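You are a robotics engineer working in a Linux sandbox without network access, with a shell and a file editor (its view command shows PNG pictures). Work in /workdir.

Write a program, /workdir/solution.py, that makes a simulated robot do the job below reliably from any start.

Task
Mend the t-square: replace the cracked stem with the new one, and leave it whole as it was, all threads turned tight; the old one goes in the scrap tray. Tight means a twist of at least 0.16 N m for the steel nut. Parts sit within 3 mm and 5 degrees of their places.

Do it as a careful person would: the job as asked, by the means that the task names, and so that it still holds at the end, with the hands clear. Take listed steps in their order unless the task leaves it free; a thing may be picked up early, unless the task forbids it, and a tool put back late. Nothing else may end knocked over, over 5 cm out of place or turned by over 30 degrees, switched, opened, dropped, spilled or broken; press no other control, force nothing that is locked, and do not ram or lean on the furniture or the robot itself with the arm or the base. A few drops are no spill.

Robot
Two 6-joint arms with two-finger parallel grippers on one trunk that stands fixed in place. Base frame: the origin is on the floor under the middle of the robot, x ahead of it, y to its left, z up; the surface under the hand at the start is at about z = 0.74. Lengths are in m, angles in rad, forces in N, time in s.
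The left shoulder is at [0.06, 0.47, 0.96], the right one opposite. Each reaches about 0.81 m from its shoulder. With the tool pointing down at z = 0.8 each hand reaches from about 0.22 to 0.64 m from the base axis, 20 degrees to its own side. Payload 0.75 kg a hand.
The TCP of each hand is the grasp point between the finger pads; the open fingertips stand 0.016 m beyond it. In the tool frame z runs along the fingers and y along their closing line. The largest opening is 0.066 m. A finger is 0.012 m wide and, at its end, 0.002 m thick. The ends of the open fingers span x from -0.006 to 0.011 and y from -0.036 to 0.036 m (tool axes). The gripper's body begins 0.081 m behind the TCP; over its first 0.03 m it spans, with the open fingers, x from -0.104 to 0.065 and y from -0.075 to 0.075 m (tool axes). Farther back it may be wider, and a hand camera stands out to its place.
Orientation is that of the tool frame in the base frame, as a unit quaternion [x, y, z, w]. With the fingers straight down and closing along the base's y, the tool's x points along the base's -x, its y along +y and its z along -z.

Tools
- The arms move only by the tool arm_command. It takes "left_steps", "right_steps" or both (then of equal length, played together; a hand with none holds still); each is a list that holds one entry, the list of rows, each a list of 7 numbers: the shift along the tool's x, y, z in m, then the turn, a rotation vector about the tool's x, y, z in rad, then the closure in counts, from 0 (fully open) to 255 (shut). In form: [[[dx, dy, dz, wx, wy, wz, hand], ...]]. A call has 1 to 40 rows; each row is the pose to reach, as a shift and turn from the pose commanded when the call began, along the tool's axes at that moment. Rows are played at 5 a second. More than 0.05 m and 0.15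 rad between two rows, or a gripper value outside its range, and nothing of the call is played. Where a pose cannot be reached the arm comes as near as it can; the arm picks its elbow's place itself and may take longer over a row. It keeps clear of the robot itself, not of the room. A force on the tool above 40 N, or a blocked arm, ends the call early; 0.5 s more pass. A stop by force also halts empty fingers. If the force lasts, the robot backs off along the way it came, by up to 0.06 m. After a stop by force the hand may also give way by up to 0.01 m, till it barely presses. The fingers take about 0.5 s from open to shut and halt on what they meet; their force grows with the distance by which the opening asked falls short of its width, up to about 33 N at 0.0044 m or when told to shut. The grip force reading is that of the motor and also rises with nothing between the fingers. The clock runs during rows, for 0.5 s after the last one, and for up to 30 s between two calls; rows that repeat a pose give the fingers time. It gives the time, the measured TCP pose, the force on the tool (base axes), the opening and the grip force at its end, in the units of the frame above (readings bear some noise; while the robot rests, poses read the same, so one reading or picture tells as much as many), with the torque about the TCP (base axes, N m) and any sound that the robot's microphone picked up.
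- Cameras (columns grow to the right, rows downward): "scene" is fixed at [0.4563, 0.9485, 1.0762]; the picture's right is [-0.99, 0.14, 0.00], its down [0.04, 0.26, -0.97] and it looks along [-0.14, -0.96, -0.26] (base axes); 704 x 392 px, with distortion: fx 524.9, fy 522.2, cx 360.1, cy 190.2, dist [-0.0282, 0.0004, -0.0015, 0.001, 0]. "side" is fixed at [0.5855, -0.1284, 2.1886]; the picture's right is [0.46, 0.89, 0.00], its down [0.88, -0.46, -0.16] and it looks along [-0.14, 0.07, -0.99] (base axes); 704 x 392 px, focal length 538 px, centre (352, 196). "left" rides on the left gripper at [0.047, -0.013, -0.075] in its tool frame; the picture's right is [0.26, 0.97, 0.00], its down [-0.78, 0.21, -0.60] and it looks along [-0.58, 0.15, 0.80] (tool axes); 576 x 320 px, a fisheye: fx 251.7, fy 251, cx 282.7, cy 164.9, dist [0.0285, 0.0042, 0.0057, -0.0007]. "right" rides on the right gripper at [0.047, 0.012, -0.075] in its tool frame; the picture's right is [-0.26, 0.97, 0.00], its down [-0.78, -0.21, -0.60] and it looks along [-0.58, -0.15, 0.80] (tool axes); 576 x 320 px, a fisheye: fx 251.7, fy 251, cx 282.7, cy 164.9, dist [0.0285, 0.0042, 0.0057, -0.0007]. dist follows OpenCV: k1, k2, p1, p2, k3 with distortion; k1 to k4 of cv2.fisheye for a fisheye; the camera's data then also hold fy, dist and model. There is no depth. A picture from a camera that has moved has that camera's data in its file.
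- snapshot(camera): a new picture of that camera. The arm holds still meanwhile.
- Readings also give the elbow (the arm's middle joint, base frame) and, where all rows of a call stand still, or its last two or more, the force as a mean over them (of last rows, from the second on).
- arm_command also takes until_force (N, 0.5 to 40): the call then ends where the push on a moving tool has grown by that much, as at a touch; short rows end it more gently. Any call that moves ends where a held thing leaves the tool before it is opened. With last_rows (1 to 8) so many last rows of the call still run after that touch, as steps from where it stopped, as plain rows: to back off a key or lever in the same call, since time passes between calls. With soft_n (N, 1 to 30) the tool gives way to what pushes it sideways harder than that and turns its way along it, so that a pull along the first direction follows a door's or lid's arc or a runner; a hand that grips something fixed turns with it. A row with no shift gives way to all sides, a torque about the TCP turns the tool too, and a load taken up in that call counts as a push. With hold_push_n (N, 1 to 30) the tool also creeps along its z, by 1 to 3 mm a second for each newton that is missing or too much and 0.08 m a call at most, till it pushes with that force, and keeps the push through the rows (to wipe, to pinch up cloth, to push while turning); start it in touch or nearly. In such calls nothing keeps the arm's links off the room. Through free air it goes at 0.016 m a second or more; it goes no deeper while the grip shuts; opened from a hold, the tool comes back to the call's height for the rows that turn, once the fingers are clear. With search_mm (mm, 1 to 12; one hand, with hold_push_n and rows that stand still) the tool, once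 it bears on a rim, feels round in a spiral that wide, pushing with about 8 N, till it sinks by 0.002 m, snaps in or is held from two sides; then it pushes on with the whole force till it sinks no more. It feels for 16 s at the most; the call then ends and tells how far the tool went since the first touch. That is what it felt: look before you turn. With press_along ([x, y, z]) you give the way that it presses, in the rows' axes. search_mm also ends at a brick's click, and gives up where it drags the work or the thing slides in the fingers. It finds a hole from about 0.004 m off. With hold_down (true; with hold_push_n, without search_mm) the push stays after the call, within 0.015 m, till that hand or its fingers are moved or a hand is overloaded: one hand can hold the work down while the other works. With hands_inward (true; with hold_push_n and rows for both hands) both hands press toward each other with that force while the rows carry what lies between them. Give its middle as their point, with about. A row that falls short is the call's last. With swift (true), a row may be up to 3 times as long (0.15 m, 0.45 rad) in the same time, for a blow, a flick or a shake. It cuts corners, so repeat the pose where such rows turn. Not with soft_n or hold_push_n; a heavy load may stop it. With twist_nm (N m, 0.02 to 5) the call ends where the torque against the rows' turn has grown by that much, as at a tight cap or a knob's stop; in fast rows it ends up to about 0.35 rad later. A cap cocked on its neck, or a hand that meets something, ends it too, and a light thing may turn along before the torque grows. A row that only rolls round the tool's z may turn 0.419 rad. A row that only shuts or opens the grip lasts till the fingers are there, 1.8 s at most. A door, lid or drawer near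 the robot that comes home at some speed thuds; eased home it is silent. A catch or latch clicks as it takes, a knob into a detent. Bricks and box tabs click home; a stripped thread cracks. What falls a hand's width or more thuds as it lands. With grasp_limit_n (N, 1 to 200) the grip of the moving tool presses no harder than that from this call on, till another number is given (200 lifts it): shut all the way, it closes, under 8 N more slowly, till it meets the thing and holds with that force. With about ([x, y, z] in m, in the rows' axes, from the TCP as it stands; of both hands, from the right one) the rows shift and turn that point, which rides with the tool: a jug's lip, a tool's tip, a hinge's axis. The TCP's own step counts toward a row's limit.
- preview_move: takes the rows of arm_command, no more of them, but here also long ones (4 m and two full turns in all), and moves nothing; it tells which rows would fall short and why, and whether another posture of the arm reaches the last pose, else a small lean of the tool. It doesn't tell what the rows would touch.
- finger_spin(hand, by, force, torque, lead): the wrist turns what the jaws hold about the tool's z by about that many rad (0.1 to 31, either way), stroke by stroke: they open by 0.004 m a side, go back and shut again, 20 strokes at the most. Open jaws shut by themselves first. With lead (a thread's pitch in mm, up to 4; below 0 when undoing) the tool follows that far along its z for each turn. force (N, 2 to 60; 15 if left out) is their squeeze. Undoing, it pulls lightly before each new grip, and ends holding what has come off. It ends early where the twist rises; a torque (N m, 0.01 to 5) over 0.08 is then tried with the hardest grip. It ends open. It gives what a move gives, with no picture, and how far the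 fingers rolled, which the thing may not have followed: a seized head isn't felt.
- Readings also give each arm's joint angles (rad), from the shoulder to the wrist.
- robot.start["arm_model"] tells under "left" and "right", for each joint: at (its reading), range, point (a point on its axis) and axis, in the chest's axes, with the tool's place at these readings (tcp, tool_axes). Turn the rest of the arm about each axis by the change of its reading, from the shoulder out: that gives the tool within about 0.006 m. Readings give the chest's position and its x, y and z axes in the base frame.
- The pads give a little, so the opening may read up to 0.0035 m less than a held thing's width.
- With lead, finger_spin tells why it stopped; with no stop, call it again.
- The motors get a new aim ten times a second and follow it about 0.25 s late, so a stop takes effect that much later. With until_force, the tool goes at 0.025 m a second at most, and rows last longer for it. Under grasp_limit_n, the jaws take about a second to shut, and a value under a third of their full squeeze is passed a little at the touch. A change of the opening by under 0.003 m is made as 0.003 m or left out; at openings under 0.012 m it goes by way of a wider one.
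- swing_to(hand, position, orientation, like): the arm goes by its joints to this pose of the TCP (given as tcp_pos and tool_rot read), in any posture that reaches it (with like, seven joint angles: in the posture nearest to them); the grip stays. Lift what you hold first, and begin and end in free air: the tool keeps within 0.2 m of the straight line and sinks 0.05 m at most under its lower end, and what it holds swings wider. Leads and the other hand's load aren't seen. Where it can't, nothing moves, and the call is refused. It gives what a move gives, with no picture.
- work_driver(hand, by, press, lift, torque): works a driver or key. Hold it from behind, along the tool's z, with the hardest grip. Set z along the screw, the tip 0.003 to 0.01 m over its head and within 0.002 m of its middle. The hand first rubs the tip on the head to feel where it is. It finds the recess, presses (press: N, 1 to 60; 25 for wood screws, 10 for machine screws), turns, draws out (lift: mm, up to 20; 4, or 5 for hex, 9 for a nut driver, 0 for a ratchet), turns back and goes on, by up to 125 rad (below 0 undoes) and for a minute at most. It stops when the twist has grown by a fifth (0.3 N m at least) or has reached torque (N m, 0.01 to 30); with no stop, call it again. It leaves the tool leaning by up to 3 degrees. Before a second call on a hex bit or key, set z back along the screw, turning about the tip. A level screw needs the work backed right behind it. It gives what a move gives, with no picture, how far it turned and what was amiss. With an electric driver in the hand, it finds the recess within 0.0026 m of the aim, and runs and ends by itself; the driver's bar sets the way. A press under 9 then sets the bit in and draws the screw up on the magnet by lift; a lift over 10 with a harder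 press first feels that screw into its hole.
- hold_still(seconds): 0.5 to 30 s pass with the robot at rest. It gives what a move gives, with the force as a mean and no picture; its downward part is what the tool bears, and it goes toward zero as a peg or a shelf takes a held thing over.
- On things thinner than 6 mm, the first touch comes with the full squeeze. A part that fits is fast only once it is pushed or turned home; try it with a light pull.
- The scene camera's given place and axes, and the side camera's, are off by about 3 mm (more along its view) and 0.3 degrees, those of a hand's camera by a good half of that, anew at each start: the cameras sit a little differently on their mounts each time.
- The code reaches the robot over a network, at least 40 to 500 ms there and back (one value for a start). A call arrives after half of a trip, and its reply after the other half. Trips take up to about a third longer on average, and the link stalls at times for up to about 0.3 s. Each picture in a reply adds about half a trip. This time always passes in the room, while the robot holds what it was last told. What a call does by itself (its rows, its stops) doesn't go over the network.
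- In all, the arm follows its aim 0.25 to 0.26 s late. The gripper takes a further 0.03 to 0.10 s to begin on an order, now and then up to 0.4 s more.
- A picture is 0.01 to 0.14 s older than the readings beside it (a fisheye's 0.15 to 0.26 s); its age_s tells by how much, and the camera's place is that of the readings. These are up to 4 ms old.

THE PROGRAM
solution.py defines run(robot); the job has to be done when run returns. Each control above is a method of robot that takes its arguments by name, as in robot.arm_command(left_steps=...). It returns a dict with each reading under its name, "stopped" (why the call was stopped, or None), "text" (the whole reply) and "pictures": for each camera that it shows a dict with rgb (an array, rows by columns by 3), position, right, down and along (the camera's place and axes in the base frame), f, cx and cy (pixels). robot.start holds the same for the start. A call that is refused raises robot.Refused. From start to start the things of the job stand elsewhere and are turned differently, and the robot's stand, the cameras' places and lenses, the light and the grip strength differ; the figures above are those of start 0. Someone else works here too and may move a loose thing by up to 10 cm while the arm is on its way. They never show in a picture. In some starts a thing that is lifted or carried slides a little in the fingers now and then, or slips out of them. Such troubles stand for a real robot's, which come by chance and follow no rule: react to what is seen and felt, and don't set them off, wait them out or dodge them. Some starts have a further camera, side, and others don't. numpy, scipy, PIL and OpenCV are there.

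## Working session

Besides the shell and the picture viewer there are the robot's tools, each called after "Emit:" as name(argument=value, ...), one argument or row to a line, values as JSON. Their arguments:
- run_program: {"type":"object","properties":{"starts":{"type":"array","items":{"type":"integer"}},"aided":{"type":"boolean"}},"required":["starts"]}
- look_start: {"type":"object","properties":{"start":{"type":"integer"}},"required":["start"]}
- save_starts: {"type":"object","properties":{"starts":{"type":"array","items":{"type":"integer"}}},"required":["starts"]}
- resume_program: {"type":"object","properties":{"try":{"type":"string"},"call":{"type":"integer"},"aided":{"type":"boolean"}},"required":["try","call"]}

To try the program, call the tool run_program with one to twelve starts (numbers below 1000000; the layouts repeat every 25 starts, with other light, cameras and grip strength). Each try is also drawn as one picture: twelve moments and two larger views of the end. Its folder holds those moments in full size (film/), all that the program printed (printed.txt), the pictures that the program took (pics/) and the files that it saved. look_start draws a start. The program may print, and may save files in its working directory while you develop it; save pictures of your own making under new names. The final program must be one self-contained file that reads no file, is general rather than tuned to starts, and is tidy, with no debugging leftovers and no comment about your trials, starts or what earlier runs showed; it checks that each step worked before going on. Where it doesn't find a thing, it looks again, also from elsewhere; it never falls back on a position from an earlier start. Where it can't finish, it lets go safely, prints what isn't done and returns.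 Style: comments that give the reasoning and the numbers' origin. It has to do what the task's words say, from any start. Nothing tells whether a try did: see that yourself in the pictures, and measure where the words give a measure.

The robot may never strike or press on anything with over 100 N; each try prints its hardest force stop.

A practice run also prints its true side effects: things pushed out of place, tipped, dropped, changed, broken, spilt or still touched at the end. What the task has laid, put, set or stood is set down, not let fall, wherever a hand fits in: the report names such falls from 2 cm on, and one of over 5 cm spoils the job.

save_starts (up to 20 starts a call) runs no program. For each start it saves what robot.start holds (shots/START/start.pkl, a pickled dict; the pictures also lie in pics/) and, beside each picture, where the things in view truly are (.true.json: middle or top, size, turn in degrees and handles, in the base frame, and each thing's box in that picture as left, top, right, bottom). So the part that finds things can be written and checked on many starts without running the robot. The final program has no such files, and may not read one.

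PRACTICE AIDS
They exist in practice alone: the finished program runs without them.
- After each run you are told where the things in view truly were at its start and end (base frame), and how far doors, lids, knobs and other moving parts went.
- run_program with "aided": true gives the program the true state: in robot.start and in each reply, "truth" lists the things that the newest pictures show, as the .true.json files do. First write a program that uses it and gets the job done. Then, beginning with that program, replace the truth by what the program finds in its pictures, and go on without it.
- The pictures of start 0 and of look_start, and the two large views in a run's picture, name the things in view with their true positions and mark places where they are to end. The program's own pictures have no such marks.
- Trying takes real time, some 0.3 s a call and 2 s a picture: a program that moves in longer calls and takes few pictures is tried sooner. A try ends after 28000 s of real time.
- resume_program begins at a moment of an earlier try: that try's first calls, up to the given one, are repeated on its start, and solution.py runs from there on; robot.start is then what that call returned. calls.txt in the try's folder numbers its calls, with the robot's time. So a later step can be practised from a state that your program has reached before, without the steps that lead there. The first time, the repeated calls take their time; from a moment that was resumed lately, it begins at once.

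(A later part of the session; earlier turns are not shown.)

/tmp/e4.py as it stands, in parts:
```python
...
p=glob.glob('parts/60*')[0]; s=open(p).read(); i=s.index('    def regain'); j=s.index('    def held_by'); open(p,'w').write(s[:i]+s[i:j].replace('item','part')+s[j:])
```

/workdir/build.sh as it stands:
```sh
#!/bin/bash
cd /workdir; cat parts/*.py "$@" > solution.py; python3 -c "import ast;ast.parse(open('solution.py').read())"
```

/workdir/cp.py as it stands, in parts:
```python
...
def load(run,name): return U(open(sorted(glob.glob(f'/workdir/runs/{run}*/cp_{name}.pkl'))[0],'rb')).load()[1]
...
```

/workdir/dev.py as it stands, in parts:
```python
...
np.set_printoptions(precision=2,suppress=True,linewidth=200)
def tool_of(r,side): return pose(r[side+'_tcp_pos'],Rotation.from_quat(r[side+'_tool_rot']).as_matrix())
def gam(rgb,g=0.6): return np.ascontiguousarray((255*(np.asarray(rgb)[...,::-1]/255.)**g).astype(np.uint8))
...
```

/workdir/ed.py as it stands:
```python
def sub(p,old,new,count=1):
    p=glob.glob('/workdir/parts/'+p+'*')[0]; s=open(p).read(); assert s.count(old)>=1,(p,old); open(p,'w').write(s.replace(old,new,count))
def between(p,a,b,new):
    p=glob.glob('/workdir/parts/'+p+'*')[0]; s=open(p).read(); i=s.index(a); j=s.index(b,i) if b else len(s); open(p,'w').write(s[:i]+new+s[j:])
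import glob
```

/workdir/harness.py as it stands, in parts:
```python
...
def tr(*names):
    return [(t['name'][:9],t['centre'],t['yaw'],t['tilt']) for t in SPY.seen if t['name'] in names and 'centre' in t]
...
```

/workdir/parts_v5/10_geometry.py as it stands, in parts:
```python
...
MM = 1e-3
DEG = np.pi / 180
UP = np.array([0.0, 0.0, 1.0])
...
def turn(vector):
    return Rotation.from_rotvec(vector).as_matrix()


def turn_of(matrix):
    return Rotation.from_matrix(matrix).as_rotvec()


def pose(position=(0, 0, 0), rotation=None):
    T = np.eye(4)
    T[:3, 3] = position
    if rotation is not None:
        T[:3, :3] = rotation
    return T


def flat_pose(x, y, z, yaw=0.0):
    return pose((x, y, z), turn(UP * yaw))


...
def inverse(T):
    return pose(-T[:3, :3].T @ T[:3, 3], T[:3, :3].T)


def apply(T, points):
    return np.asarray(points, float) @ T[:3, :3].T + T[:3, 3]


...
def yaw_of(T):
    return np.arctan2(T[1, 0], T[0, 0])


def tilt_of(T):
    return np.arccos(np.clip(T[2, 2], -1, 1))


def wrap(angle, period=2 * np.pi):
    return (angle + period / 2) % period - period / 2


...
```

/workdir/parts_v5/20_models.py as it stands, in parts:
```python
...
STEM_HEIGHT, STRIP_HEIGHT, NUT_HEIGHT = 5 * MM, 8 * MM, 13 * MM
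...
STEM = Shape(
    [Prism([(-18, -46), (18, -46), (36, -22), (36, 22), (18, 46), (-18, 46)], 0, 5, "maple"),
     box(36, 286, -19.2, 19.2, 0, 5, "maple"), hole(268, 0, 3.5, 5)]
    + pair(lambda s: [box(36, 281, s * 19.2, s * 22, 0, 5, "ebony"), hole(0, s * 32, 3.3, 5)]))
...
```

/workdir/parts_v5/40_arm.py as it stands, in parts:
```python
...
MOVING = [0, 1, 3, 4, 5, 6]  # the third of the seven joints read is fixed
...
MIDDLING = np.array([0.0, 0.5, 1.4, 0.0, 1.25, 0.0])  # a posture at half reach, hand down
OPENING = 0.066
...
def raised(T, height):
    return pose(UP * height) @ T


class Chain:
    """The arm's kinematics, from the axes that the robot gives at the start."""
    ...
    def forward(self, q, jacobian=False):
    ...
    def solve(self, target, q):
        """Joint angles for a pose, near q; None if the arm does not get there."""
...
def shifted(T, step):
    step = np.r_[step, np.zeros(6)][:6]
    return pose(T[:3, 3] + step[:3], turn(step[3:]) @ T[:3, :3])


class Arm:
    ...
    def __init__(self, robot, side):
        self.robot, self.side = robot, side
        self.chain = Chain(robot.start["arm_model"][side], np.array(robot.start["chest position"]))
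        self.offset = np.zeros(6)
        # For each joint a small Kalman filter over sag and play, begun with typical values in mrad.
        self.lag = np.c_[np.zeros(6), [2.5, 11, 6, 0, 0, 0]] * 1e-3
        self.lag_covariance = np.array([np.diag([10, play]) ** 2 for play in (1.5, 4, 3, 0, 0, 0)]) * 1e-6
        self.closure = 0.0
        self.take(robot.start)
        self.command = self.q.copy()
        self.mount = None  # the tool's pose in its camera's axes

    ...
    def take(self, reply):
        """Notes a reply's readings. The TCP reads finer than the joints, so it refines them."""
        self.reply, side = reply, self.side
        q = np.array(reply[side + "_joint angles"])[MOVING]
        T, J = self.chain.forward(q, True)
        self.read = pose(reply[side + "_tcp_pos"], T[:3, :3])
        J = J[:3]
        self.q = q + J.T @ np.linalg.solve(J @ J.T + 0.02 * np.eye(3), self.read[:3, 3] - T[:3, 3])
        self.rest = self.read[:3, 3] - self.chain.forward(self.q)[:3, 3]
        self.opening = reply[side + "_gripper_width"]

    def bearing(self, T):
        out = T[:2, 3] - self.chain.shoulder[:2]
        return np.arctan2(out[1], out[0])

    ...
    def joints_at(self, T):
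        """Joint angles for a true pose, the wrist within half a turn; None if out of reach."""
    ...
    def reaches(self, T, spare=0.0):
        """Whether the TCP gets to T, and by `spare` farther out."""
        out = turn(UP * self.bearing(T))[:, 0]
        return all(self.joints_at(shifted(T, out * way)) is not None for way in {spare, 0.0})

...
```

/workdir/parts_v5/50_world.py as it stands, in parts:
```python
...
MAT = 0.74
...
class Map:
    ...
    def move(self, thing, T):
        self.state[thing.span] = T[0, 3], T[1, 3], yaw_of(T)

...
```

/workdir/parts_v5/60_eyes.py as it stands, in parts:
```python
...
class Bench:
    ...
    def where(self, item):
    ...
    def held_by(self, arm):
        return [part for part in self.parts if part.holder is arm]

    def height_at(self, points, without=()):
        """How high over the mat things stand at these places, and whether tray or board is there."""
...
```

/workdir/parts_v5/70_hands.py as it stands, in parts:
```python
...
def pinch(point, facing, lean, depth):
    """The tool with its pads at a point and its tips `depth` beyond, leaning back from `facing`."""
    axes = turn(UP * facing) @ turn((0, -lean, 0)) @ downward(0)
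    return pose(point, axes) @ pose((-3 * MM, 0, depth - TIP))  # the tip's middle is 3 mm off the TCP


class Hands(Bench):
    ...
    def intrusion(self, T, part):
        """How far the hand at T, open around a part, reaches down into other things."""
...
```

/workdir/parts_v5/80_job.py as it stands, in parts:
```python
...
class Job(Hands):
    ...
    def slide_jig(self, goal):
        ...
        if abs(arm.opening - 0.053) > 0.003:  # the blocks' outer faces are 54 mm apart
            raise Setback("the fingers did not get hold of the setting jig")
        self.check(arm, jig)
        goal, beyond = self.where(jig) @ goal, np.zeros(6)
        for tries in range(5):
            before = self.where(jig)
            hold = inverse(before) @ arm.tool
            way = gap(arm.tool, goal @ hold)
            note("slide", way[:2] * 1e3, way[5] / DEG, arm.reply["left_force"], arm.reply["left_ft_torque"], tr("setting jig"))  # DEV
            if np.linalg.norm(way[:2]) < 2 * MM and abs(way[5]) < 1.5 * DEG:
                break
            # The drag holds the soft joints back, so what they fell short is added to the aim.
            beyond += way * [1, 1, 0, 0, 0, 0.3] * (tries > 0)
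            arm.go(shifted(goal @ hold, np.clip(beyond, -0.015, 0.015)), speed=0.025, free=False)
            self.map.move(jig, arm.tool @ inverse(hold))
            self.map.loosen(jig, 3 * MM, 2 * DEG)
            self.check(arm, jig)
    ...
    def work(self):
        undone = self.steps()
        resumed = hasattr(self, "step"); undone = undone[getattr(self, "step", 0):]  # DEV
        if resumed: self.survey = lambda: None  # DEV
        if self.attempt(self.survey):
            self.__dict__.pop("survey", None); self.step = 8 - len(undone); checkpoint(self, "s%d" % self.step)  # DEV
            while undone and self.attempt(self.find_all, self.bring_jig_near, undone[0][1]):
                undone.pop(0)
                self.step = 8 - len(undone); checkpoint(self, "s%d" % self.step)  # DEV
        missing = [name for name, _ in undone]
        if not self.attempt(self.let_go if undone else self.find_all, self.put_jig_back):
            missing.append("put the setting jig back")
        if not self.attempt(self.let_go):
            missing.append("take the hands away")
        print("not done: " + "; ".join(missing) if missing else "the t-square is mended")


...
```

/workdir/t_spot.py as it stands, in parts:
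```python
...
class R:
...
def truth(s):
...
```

```bash
cd /workdir && cat t_free.py | head -30; cat cp.py
```

```text
from t_spot import *
ims=[]
for s in range(25):
    j=Job(R(s)); tr=truth(s)
    if len(tr)<3: tr={**truth(1),**tr}
    for th in j.things: j.map.move(th,tr[th.name]); th.known=True
    P=j.CHART; j.bare=(P[...,0]>.29)&(P[...,1]<.58)&(cv2.dilate((j.height_at(P.reshape(-1,3))[0]>MM).reshape(j.bare.shape).astype(np.uint8),np.ones((7,7),np.uint8))==0)
    t0=time.time(); moved=[]
    def slide(goal): moved.append(gap(j.where(j.jig),goal)); j.map.move(j.jig,goal)
    j.slide_jig=slide
    J0=j.where(j.jig)
    j.bring_jig_near(); line=f'{s} '+(str(moved[0][:2]*1e3)+' %.0f'%(moved[0][5]/DEG) if moved else '')
    arm=j.left
    for part in j.nuts+[j.strip]:
        grips=j.nut_grips(part) if part in j.nuts else j.strip_grips()
        grip=j.choose(arm,part,grips)
        arm.q=arm.joints_at(raised(j.gripping(part,grip),0.02))
        j.hand_to(part,arm)
        try: T=j.free_place(arm,part)
        except Setback: line+=' FAIL'; part.holder,part.place=None,pose((0,0,0)); continue
        part.holder,part.place=None,T
        S=inverse(j.where(j.jig))@T; line+=f' | {S[:3,3]*1e3} {yaw_of(S)/DEG:.0f}'
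    g=j.choose(arm,j.old,j.head_grips()); line+=' lean %.0f'%(np.arccos(-g[2,2])/DEG) if g is not None else ' NO STEM'
    print(line,'%.1fs'%(time.time()-t0),flush=True)
    im=np.full((220,400,3),255,np.uint8)
    for it,c in [(t,(0,0,0)) for t in j.things]+[(p,(0,0,255)) for p in j.nuts+[j.strip]]+[(j.old,(0,120,200))]:
        for p in apply(j.where(it),it.shape.points): cv2.circle(im,(int((.52-p[1])*400),int((.78-p[0])*400)),0,c)
    ims.append(label(im,s))
cv2.imwrite('v/a.png',tile(ims,5))
from dev import *
import io
class U(pickle.Unpickler):
    def persistent_load(s,k): return None if k=='SPY' else globals()[k]
def load(run,name): return U(open(sorted(glob.glob(f'/workdir/runs/{run}*/cp_{name}.pkl'))[0],'rb')).load()[1]
if __name__=='__main__':
    j=load(sys.argv[1],sys.argv[2])
    for a in (j.left,j.right): print(a.side,'play',a.play*1e3,'sag',a.sag*1e3,a.chain.low/DEG,a.chain.high/DEG)
    cv2.imwrite('v/a.png',(j.bare[::-1,::-1]*255).astype(np.uint8))
```

```bash
cd /workdir && cat > t_dbg3.py <<'E'
from cp import *
j=load('028_start113','s4')
stem=j.new; arm=j.right
for along in (252,270,212):
    g=pinch((along*MM,0,STEM_HEIGHT/2),np.pi,20*DEG,5.5*MM)
    T=j.where(stem)@g
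    print(along,T[:3,3],j.intrusion(T,stem)*1e3,[arm.reaches(raised(T,u),.004) for u in (0,.05)])
    body=[(x,y,-71) for x in np.linspace(-104,65,12) for y in np.linspace(-75,75,11)]
    P=apply(T,np.array(body)*MM); print((P[:,2].min()-MAT)*1e3,(MAT+j.height_at(P,[stem])[0]-P[:,2]).max()*1e3)
E
python3 t_dbg3.py; grep -n "BOARD" -A8 parts/20_models.py | head -50
```

```text
252 [ 0.3  -0.29  0.77] 0.0 [False, True]
77.87969970786001 -77.87969970786001
270 [ 0.28 -0.29  0.77] 0.0 [False, True]
77.87969970786001 -77.87969970786001
212 [ 0.34 -0.28  0.77] 0.0 [False, True]
77.87969970786001 -75.13437291894643
117:STEM_SEAT, STRIP_SEAT, NUT_SEAT, BOARD_SEAT = 28 * MM, 33 * MM, 41 * MM, 20 * MM
118-STEM_WIDTH, STRIP_WIDTH, NUT_WIDTH = 44 * MM, 24 * MM, 23 * MM
119-STEM_HEIGHT, STRIP_HEIGHT, NUT_HEIGHT = 5 * MM, 8 * MM, 13 * MM
120-JIG = Shape(
121-    [box(-35, 315, -90, 90, 0, 14, "plate"), box(-18, 18, -75, 75, 14, 27.3, "walnut"),
122-     box(245, 265, -30, 30, 14, 28, "block")]
123-    + pair(lambda s: [box(-14, 14, s * 75.5, s * 84, 14, 22, "block"),
124-                      box(18.4, 27, s * 44, s * 72, 14, 22, "block"),
125-                      box(-27, -18.4, s * 44, s * 72, 14, 22, "block"),
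--
135:BOARD = Shape([box(-26, 294, -55, 55, 0, 8, "board"), box(29, 39, -32, 32, 8, 20, "block"),
136-               box(229, 239, -32, 32, 8, 20, "block")])
137-NUT = Shape([disc(0, 0, 12.1, 4, 12.5, "steel", 36), hole(0, 0, 3.2, 12.5, 20),  # the knurled ring
138-             disc(0, 0, 6.9, 0, 4, "collar", 16), hole(0, 0, 3.2, 0.08, 20)])
139-
140-# Straight stretches of the +y finger's outline in the tool frame, shut (mm): two ends, a point
141-# inside the finger, and how many points to look at. Triangulated from the jaws' known travel.
142-FINGER_LINES = [((-2.64, 0.3, 14), (-25.02, 6.45, -48), (8, 4, -20), 20),
143-                ((8.4, 3.23, 15), (15.02, 17.31, -18), (3, 3, 0), 14),
```

```bash
cd /workdir && grep -n "def choose" -A16 parts_v3/70_hands.py; grep -n "def hand_over" -A14 parts_v3/80_job.py; grep -n "def joints_at" -A16 parts_v3/40_arm.py; cat >> t_dbg3.py <<'E'
print(arm.chain.low,arm.chain.high, arm.offset)
for along in (252,):
  for up in (0,.02,.05):
    T=raised(j.where(stem)@pinch((along*MM,0,STEM_HEIGHT/2),np.pi,20*DEG,5.5*MM),up)
    chain, q = arm.chain, MIDDLING.copy()
    q[0] = chain.zero[0] + wrap(arm.bearing(T) - arm.bearing(chain.tool)) * chain.axes[0, 2]
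    q[5] = yaw_of(inverse(chain.forward(q)) @ T) * chain.roll_sense
    print(q, chain.solve(T,q))
E
python3 t_dbg3.py | tail -4
```

```text
115:    def choose(self, arm, part, grips):
116-        """The first of some grips that the arm reaches and that leaves the fingers room."""
117-        for grip in grips:
118-            T = self.gripping(part, grip)
119-            if (T[2, 3] - (self.where(part) @ grip)[2, 3] < 4.5 * MM
120-                    and all(arm.reaches(raised(T, up), self.SPARE / 2) for up in (0, 0.05))):
121-                return grip
122-        return None
123-
124-    def shut_on(self, arm, part):
125-        arm.jaws(0)
126-        if not self.holds(arm, part):
127-            if arm.opening < part.width / 2 and not isinstance(part.holder, Arm):
128-                raise self.lose(part)
129-            raise Setback(f"the fingers did not get hold of the {part.name}")
130-
131-    def take_over(self, arm, part, grip):
262:    def hand_over(self):
263-        """The right hand fetches the new stem by its tail and holds it out for the left."""
264-        left, right, stem = self.left, self.right, self.new
265-        grip = self.head_grips()[0]
266-        meeting = flat_pose(0.42, 0.15, MAT + 0.07, -np.pi / 2)  # both arms reach it with room to spare
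267-        self.travel(left, pose((0, 0.08, 0.08)) @ meeting @ grip)
268-        left.jaws(OPENING)
269-        # Leaning back by 20 degrees, the hand keeps clear of the left one and sees the whole stem.
270-        self.take(right, stem, [pinch((along * MM, 0, STEM_HEIGHT / 2), np.pi, 20 * DEG, 5.5 * MM) for along in (252, 270, 212)])
271-        right.go(self.level(stem, np.r_[self.where(stem)[:2, 3], meeting[2, 3]]) @ inverse(stem.place), meeting @ inverse(stem.place))
272-        self.see_held(self.snap(right), stem)
273-        place = stem.place
274-        for height, shift, angle in ((0.05, 8, 3), (0.02, 2, 1), (0, 1, 1)):
275-            T = raised(self.where(stem) @ grip, height)
276-            left.go(T, speed=0.08 if height else 0.04)
137:    def joints_at(self, T):
138-        """Joint angles for a true pose, the wrist within half a turn; None if out of reach."""
139-        chain, q = self.chain, MIDDLING.copy()
140-        q[0] = chain.zero[0] + wrap(self.bearing(T) - self.bearing(chain.tool)) * chain.axes[0, 2]
141-        q[5] = yaw_of(inverse(chain.forward(q)) @ T) * chain.roll_sense
142-        q = chain.solve(shifted(T, -self.rest), q)
143-        if q is not None:
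144-            q -= self.offset
145-            q[5] = wrap(q[5])
146-        return q if chain.allows(q) else None
147-
148-    def reaches(self, T, spare=0.0):
149-        """Whether the TCP gets to T, and by `spare` farther out."""
150-        out = turn(UP * self.bearing(T))[:, 0]
151-        return all(self.joints_at(shifted(T, out * way)) is not None for way in {spare, 0.0})
152-
153-    def line(self, q, goal, speed):
[-3.05 -1.82  0.03 -3.05  0.25 -3.05] [3.05 1.22 3.11 3.05 2.2  3.05] [-0.01  0.   -0.01  0.02  0.02 -0.03]
[0.66 0.5  1.4  0.   1.25 0.64] [ 0.82  0.25  2.49 -1.    0.29  1.75]
[0.66 0.5  1.4  0.   1.25 0.64] [ 0.82  0.17  2.48 -0.81  0.35  1.55]
[0.66 0.5  1.4  0.   1.25 0.64] [ 0.82  0.06  2.47 -0.61  0.44  1.34]
```

```bash
cd /workdir && grep -n "low\[4\]" parts_v*/40_arm.py; sed -n 1,25p t_spot.py; cat > t_dbg3.py <<'E'
from t_spot import *
for s in range(25):
    j=Job(R(s)); tr=truth(s)
    if 'spare stem board' not in tr: print(s,'none'); continue
    T0=tr['spare stem board']@j.new.place; arm=j.right; line=''
    for along,lean in ((252,20),(270,20),(212,20),(252,14),(270,14),(252,8),(270,8),(212,28),(252,30)):
        q=arm.joints_at(T0@pinch((along*MM,0,STEM_HEIGHT/2),np.pi,lean*DEG,5.5*MM))
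        line+='  --  ' if q is None else ' %.2f '%q[4]
    print(s,line,apply(T0,(.252,0,0))[:2])
E
python3 t_dbg3.py
```

```text
parts_v4/40_arm.py:35:        self.low[4] = 0.25  # a straight wrist would have to whirl round to follow a line
parts_v5/40_arm.py:35:        self.low[4] = 0.25  # a straight wrist would have to whirl round to follow a line
from dev import *
import dev
class R:
    def __init__(s,n): s.start=pickle.load(open(f'shots/{n}/start.pkl','rb'))
    def snapshot(s,camera): return s.start
LOG=[]
dev.note=lambda *a: LOG.append(a)
def truth(s):
    th=start_truth(s%25); th.update(start_truth(s)); 
    if 'scrap tray' not in th:
        for k in (s+25,s%25+25,s%25):
            th={**start_truth(k),**th}
    out={}
    for name,key,off in (('setting jig','clamp strip',0),('scrap tray','scrap tray',0),('spare stem board','new stem',-.134)):
        if key in th: c=th[key]; out[name]=flat_pose(*c['centre'][:2],MAT,c['yaw']*DEG)@pose((off,0,0))
    return out
if __name__=='__main__':
  for s in range(int(sys.argv[1]),int(sys.argv[2])):
    b=Bench(R(s)); tr=truth(s); line=f'{s:2d}'; t0=time.time()
    for arm,things in ((b.left,(b.jig,b.tray)),(b.right,(b.board,))):
        v=b.snap(arm)
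        for th in things:
            LOG.clear(); ok=b.spot_thing(v,th,True); sup=' '.join(a[-1].replace(' ','/') for a in LOG)
            if ok and th.name in tr:
                g=gap(tr[th.name]@pose(th.shape.points.mean(0)),b.where(th)@pose(th.shape.points.mean(0))); 
0   --    --    --    --    --   0.40  0.37   --    --   [ 0.35 -0.33]
1  0.66  0.66  0.64  0.65  0.65  0.67  0.67  0.67  0.72  [ 0.35 -0.21]
2  0.41  0.41  0.42  0.46  0.45  0.55  0.53  0.40  0.44  [ 0.38 -0.28]
3  0.35  0.35  0.37  0.41  0.39  0.50  0.48  0.35  0.40  [ 0.35 -0.27]
4   --    --    --    --    --   0.39  0.36   --   0.29  [ 0.36 -0.4 ]
5  0.47  0.47  0.46  0.48  0.48  0.54  0.52  0.48  0.53  [ 0.32 -0.24]
6  0.34  0.33  0.38  0.43  0.41  0.55  0.52  0.31  0.34  [ 0.37 -0.25]
7   --    --    --   0.32  0.30  0.44  0.41   --   0.32  [ 0.3  -0.24]
8  0.30  0.31  0.31  0.35  0.34  0.45  0.43  0.32  0.38  [ 0.31 -0.26]
9  0.41  0.42  0.42  0.44  0.44  0.51  0.50  0.42  0.47  [ 0.33 -0.25]
10   --    --    --    --    --   0.36  0.34   --   0.32  [ 0.33 -0.35]
11   --    --    --    --    --   0.41  0.38   --   0.31  [ 0.34 -0.31]
12  0.49  0.49  0.48  0.50  0.50  0.55  0.54  0.50  0.55  [ 0.33 -0.24]
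13  0.30  0.30  0.30  0.33  0.32  0.41  0.39  0.33  0.41  [ 0.3  -0.28]
14  0.37  0.35  0.42  0.48  0.45  0.60  0.57  0.31  0.31  [ 0.41 -0.25]
15  0.33  0.33  0.34  0.38  0.36  0.47  0.45  0.33  0.39  [ 0.35 -0.29]
16   --    --    --   0.33  0.29  0.49  0.45   --    --   [ 0.41 -0.35]
17   --    --    --   0.32  0.29  0.47  0.44   --    --   [ 0.37 -0.29]
18   --    --    --   0.33  0.30  0.48  0.45   --    --   [ 0.41 -0.37]
19  0.50  0.51  0.49  0.51  0.51  0.55  0.54  0.52  0.57  [ 0.32 -0.23]
20   --    --    --    --    --   0.39  0.37   --   0.31  [ 0.33 -0.32]
21   --    --    --   0.32  0.29  0.45  0.42   --    --   [ 0.36 -0.3 ]
22   --    --    --    --    --   0.36  0.33   --   0.36  [ 0.32 -0.34]
23   --    --    --    --    --   0.42  0.39   --    --   [ 0.37 -0.36]
24   --    --    --    --    --   0.33  0.30   --    --   [ 0.34 -0.41]
```

```bash
cd /workdir && cat > p.py <<'E'
from ed import *
sub('80','''        # Leaning back by 20 degrees, the hand keeps clear of the left one and sees the whole stem.
        self.take(right, stem, [pinch((along * MM, 0, STEM_HEIGHT / 2), np.pi, 20 * DEG, 5.5 * MM) for along in (252, 270, 212)])
''','''        # The less the hand can lean back, the farther out it has to hold, to keep 25 mm from the left one.
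        self.take(right, stem, [pinch((along * MM, 0, STEM_HEIGHT / 2), np.pi, lean * DEG, 5.5 * MM)
                                for along, lean in ((252, 20), (252, 14), (258, 8), (265, 3), (216, 30))])
''')
E
python3 p.py; cat > dry.py <<'E'
from t_spot import *
import dev,io,contextlib
class Fake:
    class Refused(Exception): pass
    def __init__(s,n):
        s.start=pickle.load(open(f'shots/{n}/start.pkl','rb')); s.r=dict(s.start); s.n=0
        s.ch={k:Chain(s.start['arm_model'][k],np.array(s.start['chest position'])) for k in('left','right')}
        s.q={k:np.array(s.start[k+'_joint angles'])[MOVING] for k in s.ch}; s.minq5=9; s.maxstep=0; s.rows=0
    def arm_command(s,twist_nm=None,**kw):
        s.n+=1; r=s.r; r['stopped']=None; r['text']=''
        for k,(rows,) in kw.items():
            k=k[:-6]; ch=s.ch[k]; T0=ch.forward(s.q[k]); assert 1<=len(rows)<=40; last=np.zeros(6); s.rows+=len(rows)
            for row in rows:
                d=np.array(row[:6]); dr=np.linalg.norm(turn_of(turn(last[3:]).T@turn(d[3:])))
                pure=np.abs(d[:5]-last[:5]).max()<1e-9
                if np.linalg.norm(d[:3]-last[:3])>.05 or dr>(.419 if pure else .15): raise s.Refused('row too long %.3f %.3f'%(np.linalg.norm(d[:3]-last[:3]),dr))
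                last=d
                q=ch.solve(T0@pose(d[:3],turn(d[3:])),s.q[k]); assert q is not None
                s.maxstep=max(s.maxstep,np.abs(q-s.q[k])[:5].max()); s.q[k]=q; s.minq5=min(s.minq5,q[4])
            full=np.zeros(7); full[MOVING]=q
            r[k+'_joint angles']=full; r[k+'_tcp_pos']=ch.forward(q)[:3,3]; r[k+'_gripper_width']=max(.053*(row[6]==255),OPENING*(1-row[6]/255)); r[k+'_ft_torque']=[0,0,.3]
        if twist_nm and s.job.seated(): r['stopped']='twist'
        return dict(r)
class V: pass
class Dry(Job):
    def __init__(s,robot,tr):
        super().__init__(robot); s.tr=tr; robot.job=s; s.arcs=[]; s.info=[]
        for a in (s.left,s.right):
            a.lag[:,1]=0; a.lag_covariance[:,1,1]=0
            def arc(q,g,sp,a=a,f=a.arc): s.arcs.append((a.side,[p.name for p in s.held_by(a)])); return f(q,g,sp)
            a.arc=arc
    def seated(s): return any(n.on_studs and n.undone and not n.sure and (n.place-n.home)[2,3]<.5*MM for n in s.nuts)
    def snap(s,arm): v=V(); v.arm=arm; return v
    def look(s,v,t): return True
    def see(s,*a,**k): return True
    @staticmethod
    def holds(a,p): return True
    def spot_thing(s,v,t,final): s.map.move(t,s.tr[t.name]); return True
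    def chart(s,v):
        P=s.CHART; s.bare=(P[...,0]>.31)&(P[...,1]<.55)&(cv2.dilate((s.height_at(P.reshape(-1,3))[0]>MM).reshape(s.bare.shape).astype(np.uint8),np.ones((7,7),np.uint8))==0)
    def choose(s,arm,part,grips):
        g=super().choose(arm,part,grips)
        if g is not None and part.shape is STEM: s.info.append('%s%d/%.0f'%(arm.side[0],round(g[0,3]*1e3,-1),180-tilt_of(g)/DEG))
        return g
dev.rep=dev.checkpoint=lambda *a:None; dev.tr=lambda *a:None; dev.note=lambda *a:None
if __name__=='__main__':
  amp=float(sys.argv[3]) if len(sys.argv)>3 else 0
  for n in range(int(sys.argv[1]),int(sys.argv[2])):
    s=n%25; rng=np.random.default_rng(n); tr=truth(s)
    if len(tr)<3: tr={**truth(1),**tr}
    common=rng.normal(0,amp*MM,3)
    tr={k:flat_pose(*common[:2],0,0)@T for k,T in tr.items()}
    r=Fake(s); j=Dry(r,tr); t0=time.time(); out=io.StringIO()
    with contextlib.redirect_stdout(out): j.work()
    print(n,'calls',r.n,'q5 %.2f step %.2f'%(r.minq5,r.maxstep),*j.info,'ARC' *bool(j.arcs),j.arcs or '','slid'*(np.abs(j.slid-pose()).max()>0),out.getvalue().strip().replace('\n',' | ')[:150].replace('the t-square is mended','ok'),'%.0fs'%(time.time()-t0),flush=True)
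E
(python3 dry.py 0 13 > o1.txt 2>&1 & python3 dry.py 13 25 > o2.txt 2>&1; wait); cat o1.txt o2.txt
```

```text
Traceback (most recent call last):
  File "/workdir/dry.py", line 55, in <module>
    print(n,'calls',r.n,'q5 %.2f step %.2f'%(r.minq5,r.maxstep),*j.info,'ARC' *bool(j.arcs),j.arcs or '','slid'*(np.abs(j.slid-pose()).max()>0),out.getvalue().strip().replace('\n',' | ')[:150].replace('the t-square is mended','ok'),'%.0fs'%(time.time()-t0),flush=True)
                                                                                                         ~~~~~~^^~~~~~~~~~~~~~~~~~~~~~~~~~~~~~~
TypeError: can't multiply sequence by non-int of type 'numpy.bool'
Traceback (most recent call last):
  File "/workdir/dry.py", line 55, in <module>
    print(n,'calls',r.n,'q5 %.2f step %.2f'%(r.minq5,r.maxstep),*j.info,'ARC' *bool(j.arcs),j.arcs or '','slid'*(np.abs(j.slid-pose()).max()>0),out.getvalue().strip().replace('\n',' | ')[:150].replace('the t-square is mended','ok'),'%.0fs'%(time.time()-t0),flush=True)
                                                                                                         ~~~~~~^^~~~~~~~~~~~~~~~~~~~~~~~~~~~~~~
TypeError: can't multiply sequence by non-int of type 'numpy.bool'
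```

```bash
cd /workdir && sed -i "s/'slid'\*(np.abs(j.slid-pose()).max()>0)/'slid'*bool(np.abs(j.slid-pose()).max()>0)/" dry.py; export OMP_NUM_THREADS=1; (python3 dry.py 0 13 > o1.txt 2>&1 & python3 dry.py 13 25 > o2.txt 2>&1; wait); cat o1.txt o2.txt
```

```text
0 calls 283 q5 0.39 step 0.19 l50/8 r260/8    ok 4s
1 calls 278 q5 0.39 step 0.22 l50/8 r250/20    ok 4s
2 calls 280 q5 0.41 step 0.20 l50/8 r250/20    ok 4s
3 calls 272 q5 0.35 step 0.23 l50/8 r250/20    ok 4s
4 calls 298 q5 0.38 step 0.23 l50/8 r260/8   slid ok 9s
5 calls 277 q5 0.43 step 0.19 l50/8 r250/20    ok 4s
6 calls 293 q5 0.34 step 0.21 l50/8 r250/20   slid ok 5s
7 calls 279 q5 0.32 step 0.27 l50/8 r250/14    ok 4s
8 calls 282 q5 0.30 step 0.22 l50/8 r250/20    ok 4s
9 calls 271 q5 0.40 step 0.22 l50/8 r250/20    ok 4s
10 calls 283 q5 0.35 step 0.21 l50/8 r260/8    ok 4s
11 calls 275 q5 0.40 step 0.30 l50/8 r260/8    ok 4s
12 calls 277 q5 0.39 step 0.22 l50/8 r250/20    ok 4s
13 calls 278 q5 0.30 step 0.28 l50/8 r250/20    ok 4s
14 calls 280 q5 0.37 step 0.25 l50/8 r250/20    ok 4s
15 calls 277 q5 0.33 step 0.25 l50/8 r250/20    ok 4s
16 calls 280 q5 0.33 step 0.19 l50/8 r250/14    ok 4s
17 calls 276 q5 0.32 step 0.26 l50/8 r250/14    ok 4s
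18 calls 274 q5 0.33 step 0.17 l50/8 r250/14    ok 4s
19 calls 282 q5 0.42 step 0.24 l50/8 r250/20    ok 4s
20 calls 278 q5 0.38 step 0.27 l50/8 r260/8    ok 4s
21 calls 279 q5 0.32 step 0.23 l50/8 r250/14    ok 4s
22 calls 275 q5 0.35 step 0.18 l50/8 r260/8    ok 4s
23 calls 272 q5 0.41 step 0.18 l50/8 r260/8    ok 4s
24 calls 298 q5 0.32 step 0.23 l50/8 r260/8   slid ok 9s
```

```bash
cd /workdir && cat > p.py <<'E'
from ed import *
sub('40','self.low[4] = 0.25  #','self.low[4] = 0.2  #')
sub('40','''        """Whether the TCP gets to T, and by `spare` farther out."""
        out = turn(UP * self.bearing(T))[:, 0]
        return all(self.joints_at(shifted(T, out * way)) is not None for way in {spare, 0.0})
''','''        """Whether the TCP gets to T, and by `spare` farther out, with some bend of the wrist to spare."""
        out = turn(UP * self.bearing(T))[:, 0]
        postures = (self.joints_at(shifted(T, out * way)) for way in {spare, 0.0})
        return all(q is not None and q[4] > self.chain.low[4] + 0.1 for q in postures)
''')
E
python3 p.py; export OMP_NUM_THREADS=1; (python3 dry.py 25 75 15 > o1.txt 2>&1 & python3 dry.py 75 125 25 > o2.txt 2>&1; wait); cat o1.txt o2.txt | grep -v "   ok\|  slid ok"; cat o1.txt o2.txt | awk '{print $8,$9}' | sort | uniq -c
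```

```text
     22 l50/8 r250/14
     42 l50/8 r250/20
      1 l50/8 r260/3
     35 l50/8 r260/8
```

```bash
cd /workdir && ./build.sh harness.py
```

```text
(no output)
```

Emit:
run_program(
  starts=[138,142,143,120,121,122,123,124,101,106],
)

```text
start 138: the program ran to its end; ended at 534 s after 292 calls; force stops 0; side effects: none; picture: runs/029_start138/film.png
truly, at the start (base frame, m): setting jig middle [0.498, 0.002, 0.754], turned -82.0 degrees; walnut square head middle [0.479, 0.141, 0.772], turned -82.0 degrees; new stem middle [0.417, -0.282, 0.762], turned -179.0 degrees; clamp strip middle [0.479, 0.141, 0.777], turned -82.0 degrees; steel nut middle [0.447, 0.137, 0.787], turned -82.0 degrees; steel nut middle [0.511, 0.146, 0.787], turned -82.0 degrees; cracked stem middle [0.497, 0.008, 0.771], turned -82.0 degrees; scrap tray top [0.45, 0.324, 0.744], turned -11.0 degrees; scrap tray middle [0.45, 0.324, 0.755], turned -11.0 degrees; spare stem board middle [0.417, -0.282, 0.75], turned -179.0 degrees
truly, at the end (base frame, m): setting jig middle [0.498, 0.002, 0.754], turned -82.0 degrees; walnut square head middle [0.48, 0.141, 0.772], turned -82.0 degrees; new stem middle [0.421, -0.131, 0.761], turned -143.0 degrees; clamp strip middle [0.365, 0.196, 0.744], turned -81.0 degrees; steel nut middle [0.434, 0.068, 0.76], turned -82.0 degrees; steel nut middle [0.429, 0.019, 0.76], turned -81.0 degrees; cracked stem middle [0.455, 0.324, 0.746], turned -11.0 degrees; scrap tray top [0.451, 0.326, 0.744], turned -12.0 degrees; spare stem board middle [0.417, -0.282, 0.75], turned -179.0 degrees; scrap tray middle [0.451, 0.326, 0.755], turned -12.0 degrees
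setback: the setting jig is not where it was
setback: the right arm did not get there (stopped in row 10 (right hand): the held thing left the tool; the commanded pose is now the measured one)
setback: the right arm cannot reach [ 0.35 -0.18  0.82]
setback: the right arm cannot reach [ 0.35 -0.18  0.82]
setback: the right arm cannot reach [ 0.35 -0.18  0.82]
setback: the right arm cannot reach [ 0.35 -0.18  0.82]
setback: the right arm cannot reach [ 0.35 -0.18  0.82]
setback: the right arm cannot reach [ 0.35 -0.18  0.82]
setback: the right arm cannot reach [ 0.35 -0.18  0.82]
not done: fit the new stem; fit the clamp strip; screw the first nut tight; screw the second nut tight

start 142: the program ran to its end; ended at 818 s after 459 calls; force stops 0; side effects: none; picture: runs/029_start142/film.png
truly, at the start (base frame, m): setting jig middle [0.504, 0.077, 0.754], turned -80.0 degrees; walnut square head middle [0.48, 0.215, 0.772], turned -80.0 degrees; new stem middle [0.484, -0.255, 0.762], turned -163.0 degrees; clamp strip middle [0.48, 0.215, 0.777], turned -80.0 degrees; steel nut middle [0.449, 0.209, 0.787], turned -80.0 degrees; steel nut middle [0.512, 0.22, 0.787], turned -80.0 degrees; cracked stem middle [0.503, 0.083, 0.771], turned -80.0 degrees; scrap tray top [0.451, 0.36, 0.744], turned 3.0 degrees; scrap tray middle [0.451, 0.36, 0.755], turned 3.0 degrees; spare stem board middle [0.484, -0.255, 0.75], turned -163.0 degrees
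truly, at the end (base frame, m): setting jig middle [0.505, 0.077, 0.754], turned -80.0 degrees; walnut square head middle [0.482, 0.215, 0.772], turned -80.0 degrees; new stem middle [0.504, 0.083, 0.771], turned -80.0 degrees; clamp strip middle [0.482, 0.215, 0.777], turned -80.0 degrees; steel nut middle [0.45, 0.21, 0.787], turned 103.0 degrees; steel nut middle [0.513, 0.22, 0.787], turned -117.0 degrees; cracked stem middle [0.452, 0.358, 0.746], turned 3.0 degrees; scrap tray top [0.451, 0.36, 0.744], turned 3.0 degrees; scrap tray middle [0.451, 0.36, 0.755], turned 3.0 degrees; spare stem board middle [0.484, -0.255, 0.75], turned -163.0 degrees
setback: the left arm did not get there (stopped in row 6 (left hand): the held thing left the tool; the commanded pose is now the measured one)
the t-square is mended

start 143: the program ran to its end; ended at 760 s after 434 calls; force stops 0; side effects: none; picture: runs/029_start143/film.png
truly, at the start (base frame, m): setting jig middle [0.455, -0.051, 0.754], turned -77.0 degrees; walnut square head middle [0.424, 0.086, 0.772], turned -77.0 degrees; new stem middle [0.527, -0.359, 0.762], turned -177.0 degrees; clamp strip middle [0.424, 0.086, 0.777], turned -77.0 degrees; steel nut middle [0.393, 0.079, 0.787], turned -77.0 degrees; steel nut middle [0.456, 0.093, 0.787], turned -77.0 degrees; cracked stem middle [0.454, -0.045, 0.771], turned -77.0 degrees; scrap tray top [0.509, 0.285, 0.744], turned -8.0 degrees; scrap tray middle [0.509, 0.285, 0.755], turned -8.0 degrees; spare stem board middle [0.527, -0.359, 0.75], turned -177.0 degrees
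truly, at the end (base frame, m): setting jig middle [0.456, -0.051, 0.754], turned -77.0 degrees; walnut square head middle [0.425, 0.085, 0.772], turned -78.0 degrees; new stem middle [0.455, -0.045, 0.771], turned -77.0 degrees; clamp strip middle [0.426, 0.086, 0.777], turned -77.0 degrees; steel nut middle [0.394, 0.079, 0.787], turned 104.0 degrees; steel nut middle [0.457, 0.092, 0.787], turned -92.0 degrees; cracked stem middle [0.511, 0.284, 0.746], turned -9.0 degrees; scrap tray top [0.509, 0.285, 0.744], turned -8.0 degrees; scrap tray middle [0.509, 0.285, 0.755], turned -8.0 degrees; spare stem board middle [0.527, -0.359, 0.75], turned -177.0 degrees
the t-square is mended

start 120: the program ran to its end; ended at 809 s after 499 calls; force stops 0; side effects: none; picture: runs/029_start120/film.png
truly, at the start (base frame, m): setting jig middle [0.509, -0.019, 0.754], turned -85.0 degrees; walnut square head middle [0.497, 0.12, 0.772], turned -85.0 degrees; new stem middle [0.452, -0.307, 0.762], turned -173.0 degrees; clamp strip middle [0.497, 0.12, 0.777], turned -85.0 degrees; steel nut middle [0.465, 0.118, 0.787], turned -85.0 degrees; steel nut middle [0.529, 0.123, 0.787], turned -85.0 degrees; cracked stem middle [0.508, -0.013, 0.771], turned -85.0 degrees; scrap tray top [0.472, 0.272, 0.744], turned -6.0 degrees; spare stem board middle [0.452, -0.307, 0.75], turned -173.0 degrees; scrap tray middle [0.472, 0.272, 0.755], turned -6.0 degrees
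truly, at the end (base frame, m): setting jig middle [0.509, -0.019, 0.754], turned -85.0 degrees; walnut square head middle [0.496, 0.12, 0.772], turned -85.0 degrees; new stem middle [0.508, -0.013, 0.771], turned -85.0 degrees; clamp strip middle [0.497, 0.12, 0.777], turned -85.0 degrees; steel nut middle [0.465, 0.118, 0.787], turned -100.0 degrees; steel nut middle [0.528, 0.123, 0.787], turned -129.0 degrees; cracked stem middle [0.478, 0.272, 0.746], turned -5.0 degrees; scrap tray top [0.472, 0.272, 0.744], turned -6.0 degrees; spare stem board middle [0.452, -0.307, 0.75], turned -173.0 degrees; scrap tray middle [0.472, 0.272, 0.755], turned -6.0 degrees
the t-square is mended

start 121: the program ran to its end; ended at 743 s after 442 calls; force stops 0; side effects: none; picture: runs/029_start121/film.png
truly, at the start (base frame, m): setting jig middle [0.408, -0.001, 0.754], turned -76.0 degrees; walnut square head middle [0.373, 0.134, 0.772], turned -76.0 degrees; new stem middle [0.475, -0.284, 0.762], turned -172.0 degrees; clamp strip middle [0.373, 0.134, 0.777], turned -76.0 degrees; steel nut middle [0.342, 0.127, 0.787], turned -76.0 degrees; steel nut middle [0.404, 0.142, 0.787], turned -76.0 degrees; cracked stem middle [0.406, 0.005, 0.771], turned -76.0 degrees; scrap tray top [0.475, 0.284, 0.744], turned 1.0 degrees; scrap tray middle [0.475, 0.284, 0.755], turned 1.0 degrees; spare stem board middle [0.475, -0.284, 0.75], turned -172.0 degrees
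truly, at the end (base frame, m): setting jig middle [0.409, -0.001, 0.754], turned -76.0 degrees; walnut square head middle [0.375, 0.135, 0.772], turned -76.0 degrees; new stem middle [0.407, 0.005, 0.771], turned -76.0 degrees; clamp strip middle [0.376, 0.135, 0.777], turned -76.0 degrees; steel nut middle [0.344, 0.127, 0.787], turned -123.0 degrees; steel nut middle [0.406, 0.142, 0.787], turned -97.0 degrees; cracked stem middle [0.479, 0.283, 0.746], turned 1.0 degrees; scrap tray top [0.475, 0.284, 0.744], turned 1.0 degrees; spare stem board middle [0.475, -0.284, 0.75], turned -172.0 degrees; scrap tray middle [0.475, 0.284, 0.755], turned 1.0 degrees
the t-square is mended

start 122: the program ran to its end; ended at 926 s after 497 calls; force stops 0; side effects: none; picture: runs/029_start122/film.png
truly, at the start (base frame, m): setting jig middle [0.401, -0.045, 0.754], turned -86.0 degrees; walnut square head middle [0.39, 0.094, 0.772], turned -86.0 degrees; new stem middle [0.435, -0.339, 0.762], turned -179.0 degrees; clamp strip middle [0.39, 0.094, 0.777], turned -86.0 degrees; steel nut middle [0.358, 0.092, 0.787], turned -86.0 degrees; steel nut middle [0.422, 0.097, 0.787], turned -86.0 degrees; cracked stem middle [0.401, -0.039, 0.771], turned -86.0 degrees; scrap tray top [0.475, 0.252, 0.744], turned 4.0 degrees; spare stem board middle [0.435, -0.339, 0.75], turned -179.0 degrees; scrap tray middle [0.475, 0.252, 0.755], turned 4.0 degrees
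truly, at the end (base frame, m): setting jig middle [0.402, -0.045, 0.754], turned -86.0 degrees; walnut square head middle [0.392, 0.094, 0.772], turned -86.0 degrees; new stem middle [0.403, -0.039, 0.771], turned -86.0 degrees; clamp strip middle [0.393, 0.094, 0.777], turned -86.0 degrees; steel nut middle [0.36, 0.092, 0.787], turned -153.0 degrees; steel nut middle [0.424, 0.096, 0.787], turned -97.0 degrees; cracked stem middle [0.481, 0.247, 0.746], turned 4.0 degrees; scrap tray top [0.475, 0.252, 0.744], turned 4.0 degrees; spare stem board middle [0.435, -0.339, 0.75], turned -179.0 degrees; scrap tray middle [0.475, 0.252, 0.755], turned 4.0 degrees
the t-square is mended

start 123: the program ran to its end; ended at 745 s after 507 calls; force stops 0; side effects: none; picture: runs/029_start123/film.png
truly, at the start (base frame, m): setting jig middle [0.433, -0.062, 0.754], turned -87.0 degrees; walnut square head middle [0.426, 0.078, 0.772], turned -87.0 degrees; new stem middle [0.486, -0.36, 0.762], turned 179.0 degrees; clamp strip middle [0.426, 0.078, 0.777], turned -87.0 degrees; steel nut middle [0.394, 0.077, 0.787], turned -87.0 degrees; steel nut middle [0.458, 0.08, 0.787], turned -87.0 degrees; cracked stem middle [0.433, -0.056, 0.771], turned -87.0 degrees; scrap tray top [0.502, 0.263, 0.744], turned 3.0 degrees; spare stem board middle [0.486, -0.36, 0.75], turned 179.0 degrees; scrap tray middle [0.502, 0.263, 0.755], turned 3.0 degrees
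truly, at the end (base frame, m): setting jig middle [0.434, -0.062, 0.754], turned -87.0 degrees; walnut square head middle [0.427, 0.078, 0.772], turned -88.0 degrees; new stem middle [0.434, -0.056, 0.771], turned -87.0 degrees; clamp strip middle [0.427, 0.078, 0.777], turned -87.0 degrees; steel nut middle [0.395, 0.077, 0.787], turned 102.0 degrees; steel nut middle [0.459, 0.079, 0.787], turned -128.0 degrees; cracked stem middle [0.508, 0.262, 0.746], turned 3.0 degrees; scrap tray top [0.502, 0.263, 0.744], turned 3.0 degrees; spare stem board middle [0.486, -0.36, 0.75], turned 179.0 degrees; scrap tray middle [0.502, 0.263, 0.755], turned 3.0 degrees
the t-square is mended

start 124: the program ran to its end; ended at 962 s after 545 calls; force stops 0; side effects: none; picture: runs/029_start124/film.png
truly, at the start (base frame, m): setting jig middle [0.431, -0.088, 0.754], turned -120.0 degrees; walnut square head middle [0.502, 0.032, 0.772], turned -120.0 degrees; new stem middle [0.458, -0.388, 0.762], turned -169.0 degrees; clamp strip middle [0.502, 0.032, 0.777], turned -120.0 degrees; steel nut middle [0.474, 0.049, 0.787], turned -120.0 degrees; steel nut middle [0.53, 0.016, 0.787], turned -120.0 degrees; cracked stem middle [0.434, -0.083, 0.771], turned -120.0 degrees; scrap tray top [0.465, 0.204, 0.744], turned 1.0 degrees; scrap tray middle [0.465, 0.204, 0.755], turned 1.0 degrees; spare stem board middle [0.458, -0.388, 0.75], turned -169.0 degrees
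truly, at the end (base frame, m): setting jig middle [0.426, -0.096, 0.754], turned -119.0 degrees; walnut square head middle [0.494, 0.026, 0.772], turned -119.0 degrees; new stem middle [0.428, -0.09, 0.771], turned -120.0 degrees; clamp strip middle [0.495, 0.026, 0.777], turned -120.0 degrees; steel nut middle [0.466, 0.042, 0.787], turned 31.0 degrees; steel nut middle [0.522, 0.011, 0.787], turned -128.0 degrees; cracked stem middle [0.468, 0.203, 0.746], turned 1.0 degrees; scrap tray top [0.464, 0.206, 0.744], turned 1.0 degrees; spare stem board middle [0.458, -0.388, 0.75], turned -169.0 degrees; scrap tray middle [0.464, 0.206, 0.755], turned 1.0 degrees
setback: the left arm did not get there (stopped in row 4 (left hand): the held thing left the tool; the commanded pose is now the measured one)
setback: the left arm did not get there (stopped in row 5 (left hand): the held thing left the tool; the commanded pose is now the measured one)
the t-square is mended

start 101: the program ran to its end; ended at 812 s after 473 calls; force stops 0; side effects: none; picture: runs/029_start101/film.png
truly, at the start (base frame, m): setting jig middle [0.39, 0.069, 0.754], turned -98.0 degrees; walnut square head middle [0.408, 0.208, 0.772], turned -98.0 degrees; new stem middle [0.461, -0.255, 0.762], turned 155.0 degrees; clamp strip middle [0.408, 0.208, 0.777], turned -98.0 degrees; steel nut middle [0.377, 0.212, 0.787], turned -98.0 degrees; steel nut middle [0.44, 0.204, 0.787], turned -98.0 degrees; cracked stem middle [0.391, 0.075, 0.771], turned -98.0 degrees; scrap tray top [0.471, 0.376, 0.744], turned -7.0 degrees; scrap tray middle [0.471, 0.376, 0.755], turned -7.0 degrees; spare stem board middle [0.461, -0.255, 0.75], turned 155.0 degrees
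truly, at the end (base frame, m): setting jig middle [0.391, 0.069, 0.754], turned -98.0 degrees; walnut square head middle [0.41, 0.207, 0.772], turned -98.0 degrees; new stem middle [0.392, 0.074, 0.771], turned -98.0 degrees; clamp strip middle [0.41, 0.207, 0.777], turned -97.0 degrees; steel nut middle [0.378, 0.212, 0.787], turned 80.0 degrees; steel nut middle [0.441, 0.203, 0.787], turned -124.0 degrees; cracked stem middle [0.477, 0.374, 0.746], turned -7.0 degrees; scrap tray top [0.471, 0.376, 0.744], turned -7.0 degrees; spare stem board middle [0.461, -0.255, 0.75], turned 155.0 degrees; scrap tray middle [0.471, 0.376, 0.755], turned -7.0 degrees
the t-square is mended

start 106: the program ran to its end; ended at 838 s after 553 calls; force stops 0; side effects: none; picture: runs/029_start106/film.png
truly, at the start (base frame, m): setting jig middle [0.557, 0.05, 0.754], turned -88.0 degrees; walnut square head middle [0.554, 0.189, 0.772], turned -88.0 degrees; new stem middle [0.491, -0.241, 0.762], turned -176.0 degrees; clamp strip middle [0.554, 0.189, 0.777], turned -88.0 degrees; steel nut middle [0.522, 0.189, 0.787], turned -88.0 degrees; steel nut middle [0.586, 0.19, 0.787], turned -88.0 degrees; cracked stem middle [0.557, 0.056, 0.771], turned -88.0 degrees; scrap tray top [0.539, 0.327, 0.744], turned 3.0 degrees; scrap tray middle [0.539, 0.327, 0.755], turned 3.0 degrees; spare stem board middle [0.491, -0.241, 0.75], turned -176.0 degrees
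truly, at the end (base frame, m): setting jig middle [0.558, 0.044, 0.754], turned -89.0 degrees; walnut square head middle [0.555, 0.184, 0.772], turned -89.0 degrees; new stem middle [0.559, 0.05, 0.771], turned -88.0 degrees; clamp strip middle [0.555, 0.184, 0.777], turned -88.0 degrees; steel nut middle [0.523, 0.183, 0.787], turned 65.0 degrees; steel nut middle [0.587, 0.184, 0.787], turned -123.0 degrees; cracked stem middle [0.543, 0.326, 0.746], turned 3.0 degrees; scrap tray top [0.539, 0.327, 0.744], turned 3.0 degrees; spare stem board middle [0.491, -0.241, 0.75], turned -176.0 degrees; scrap tray middle [0.539, 0.327, 0.755], turned 3.0 degrees
setback: the clamp strip is not where it was
the t-square is mended
```

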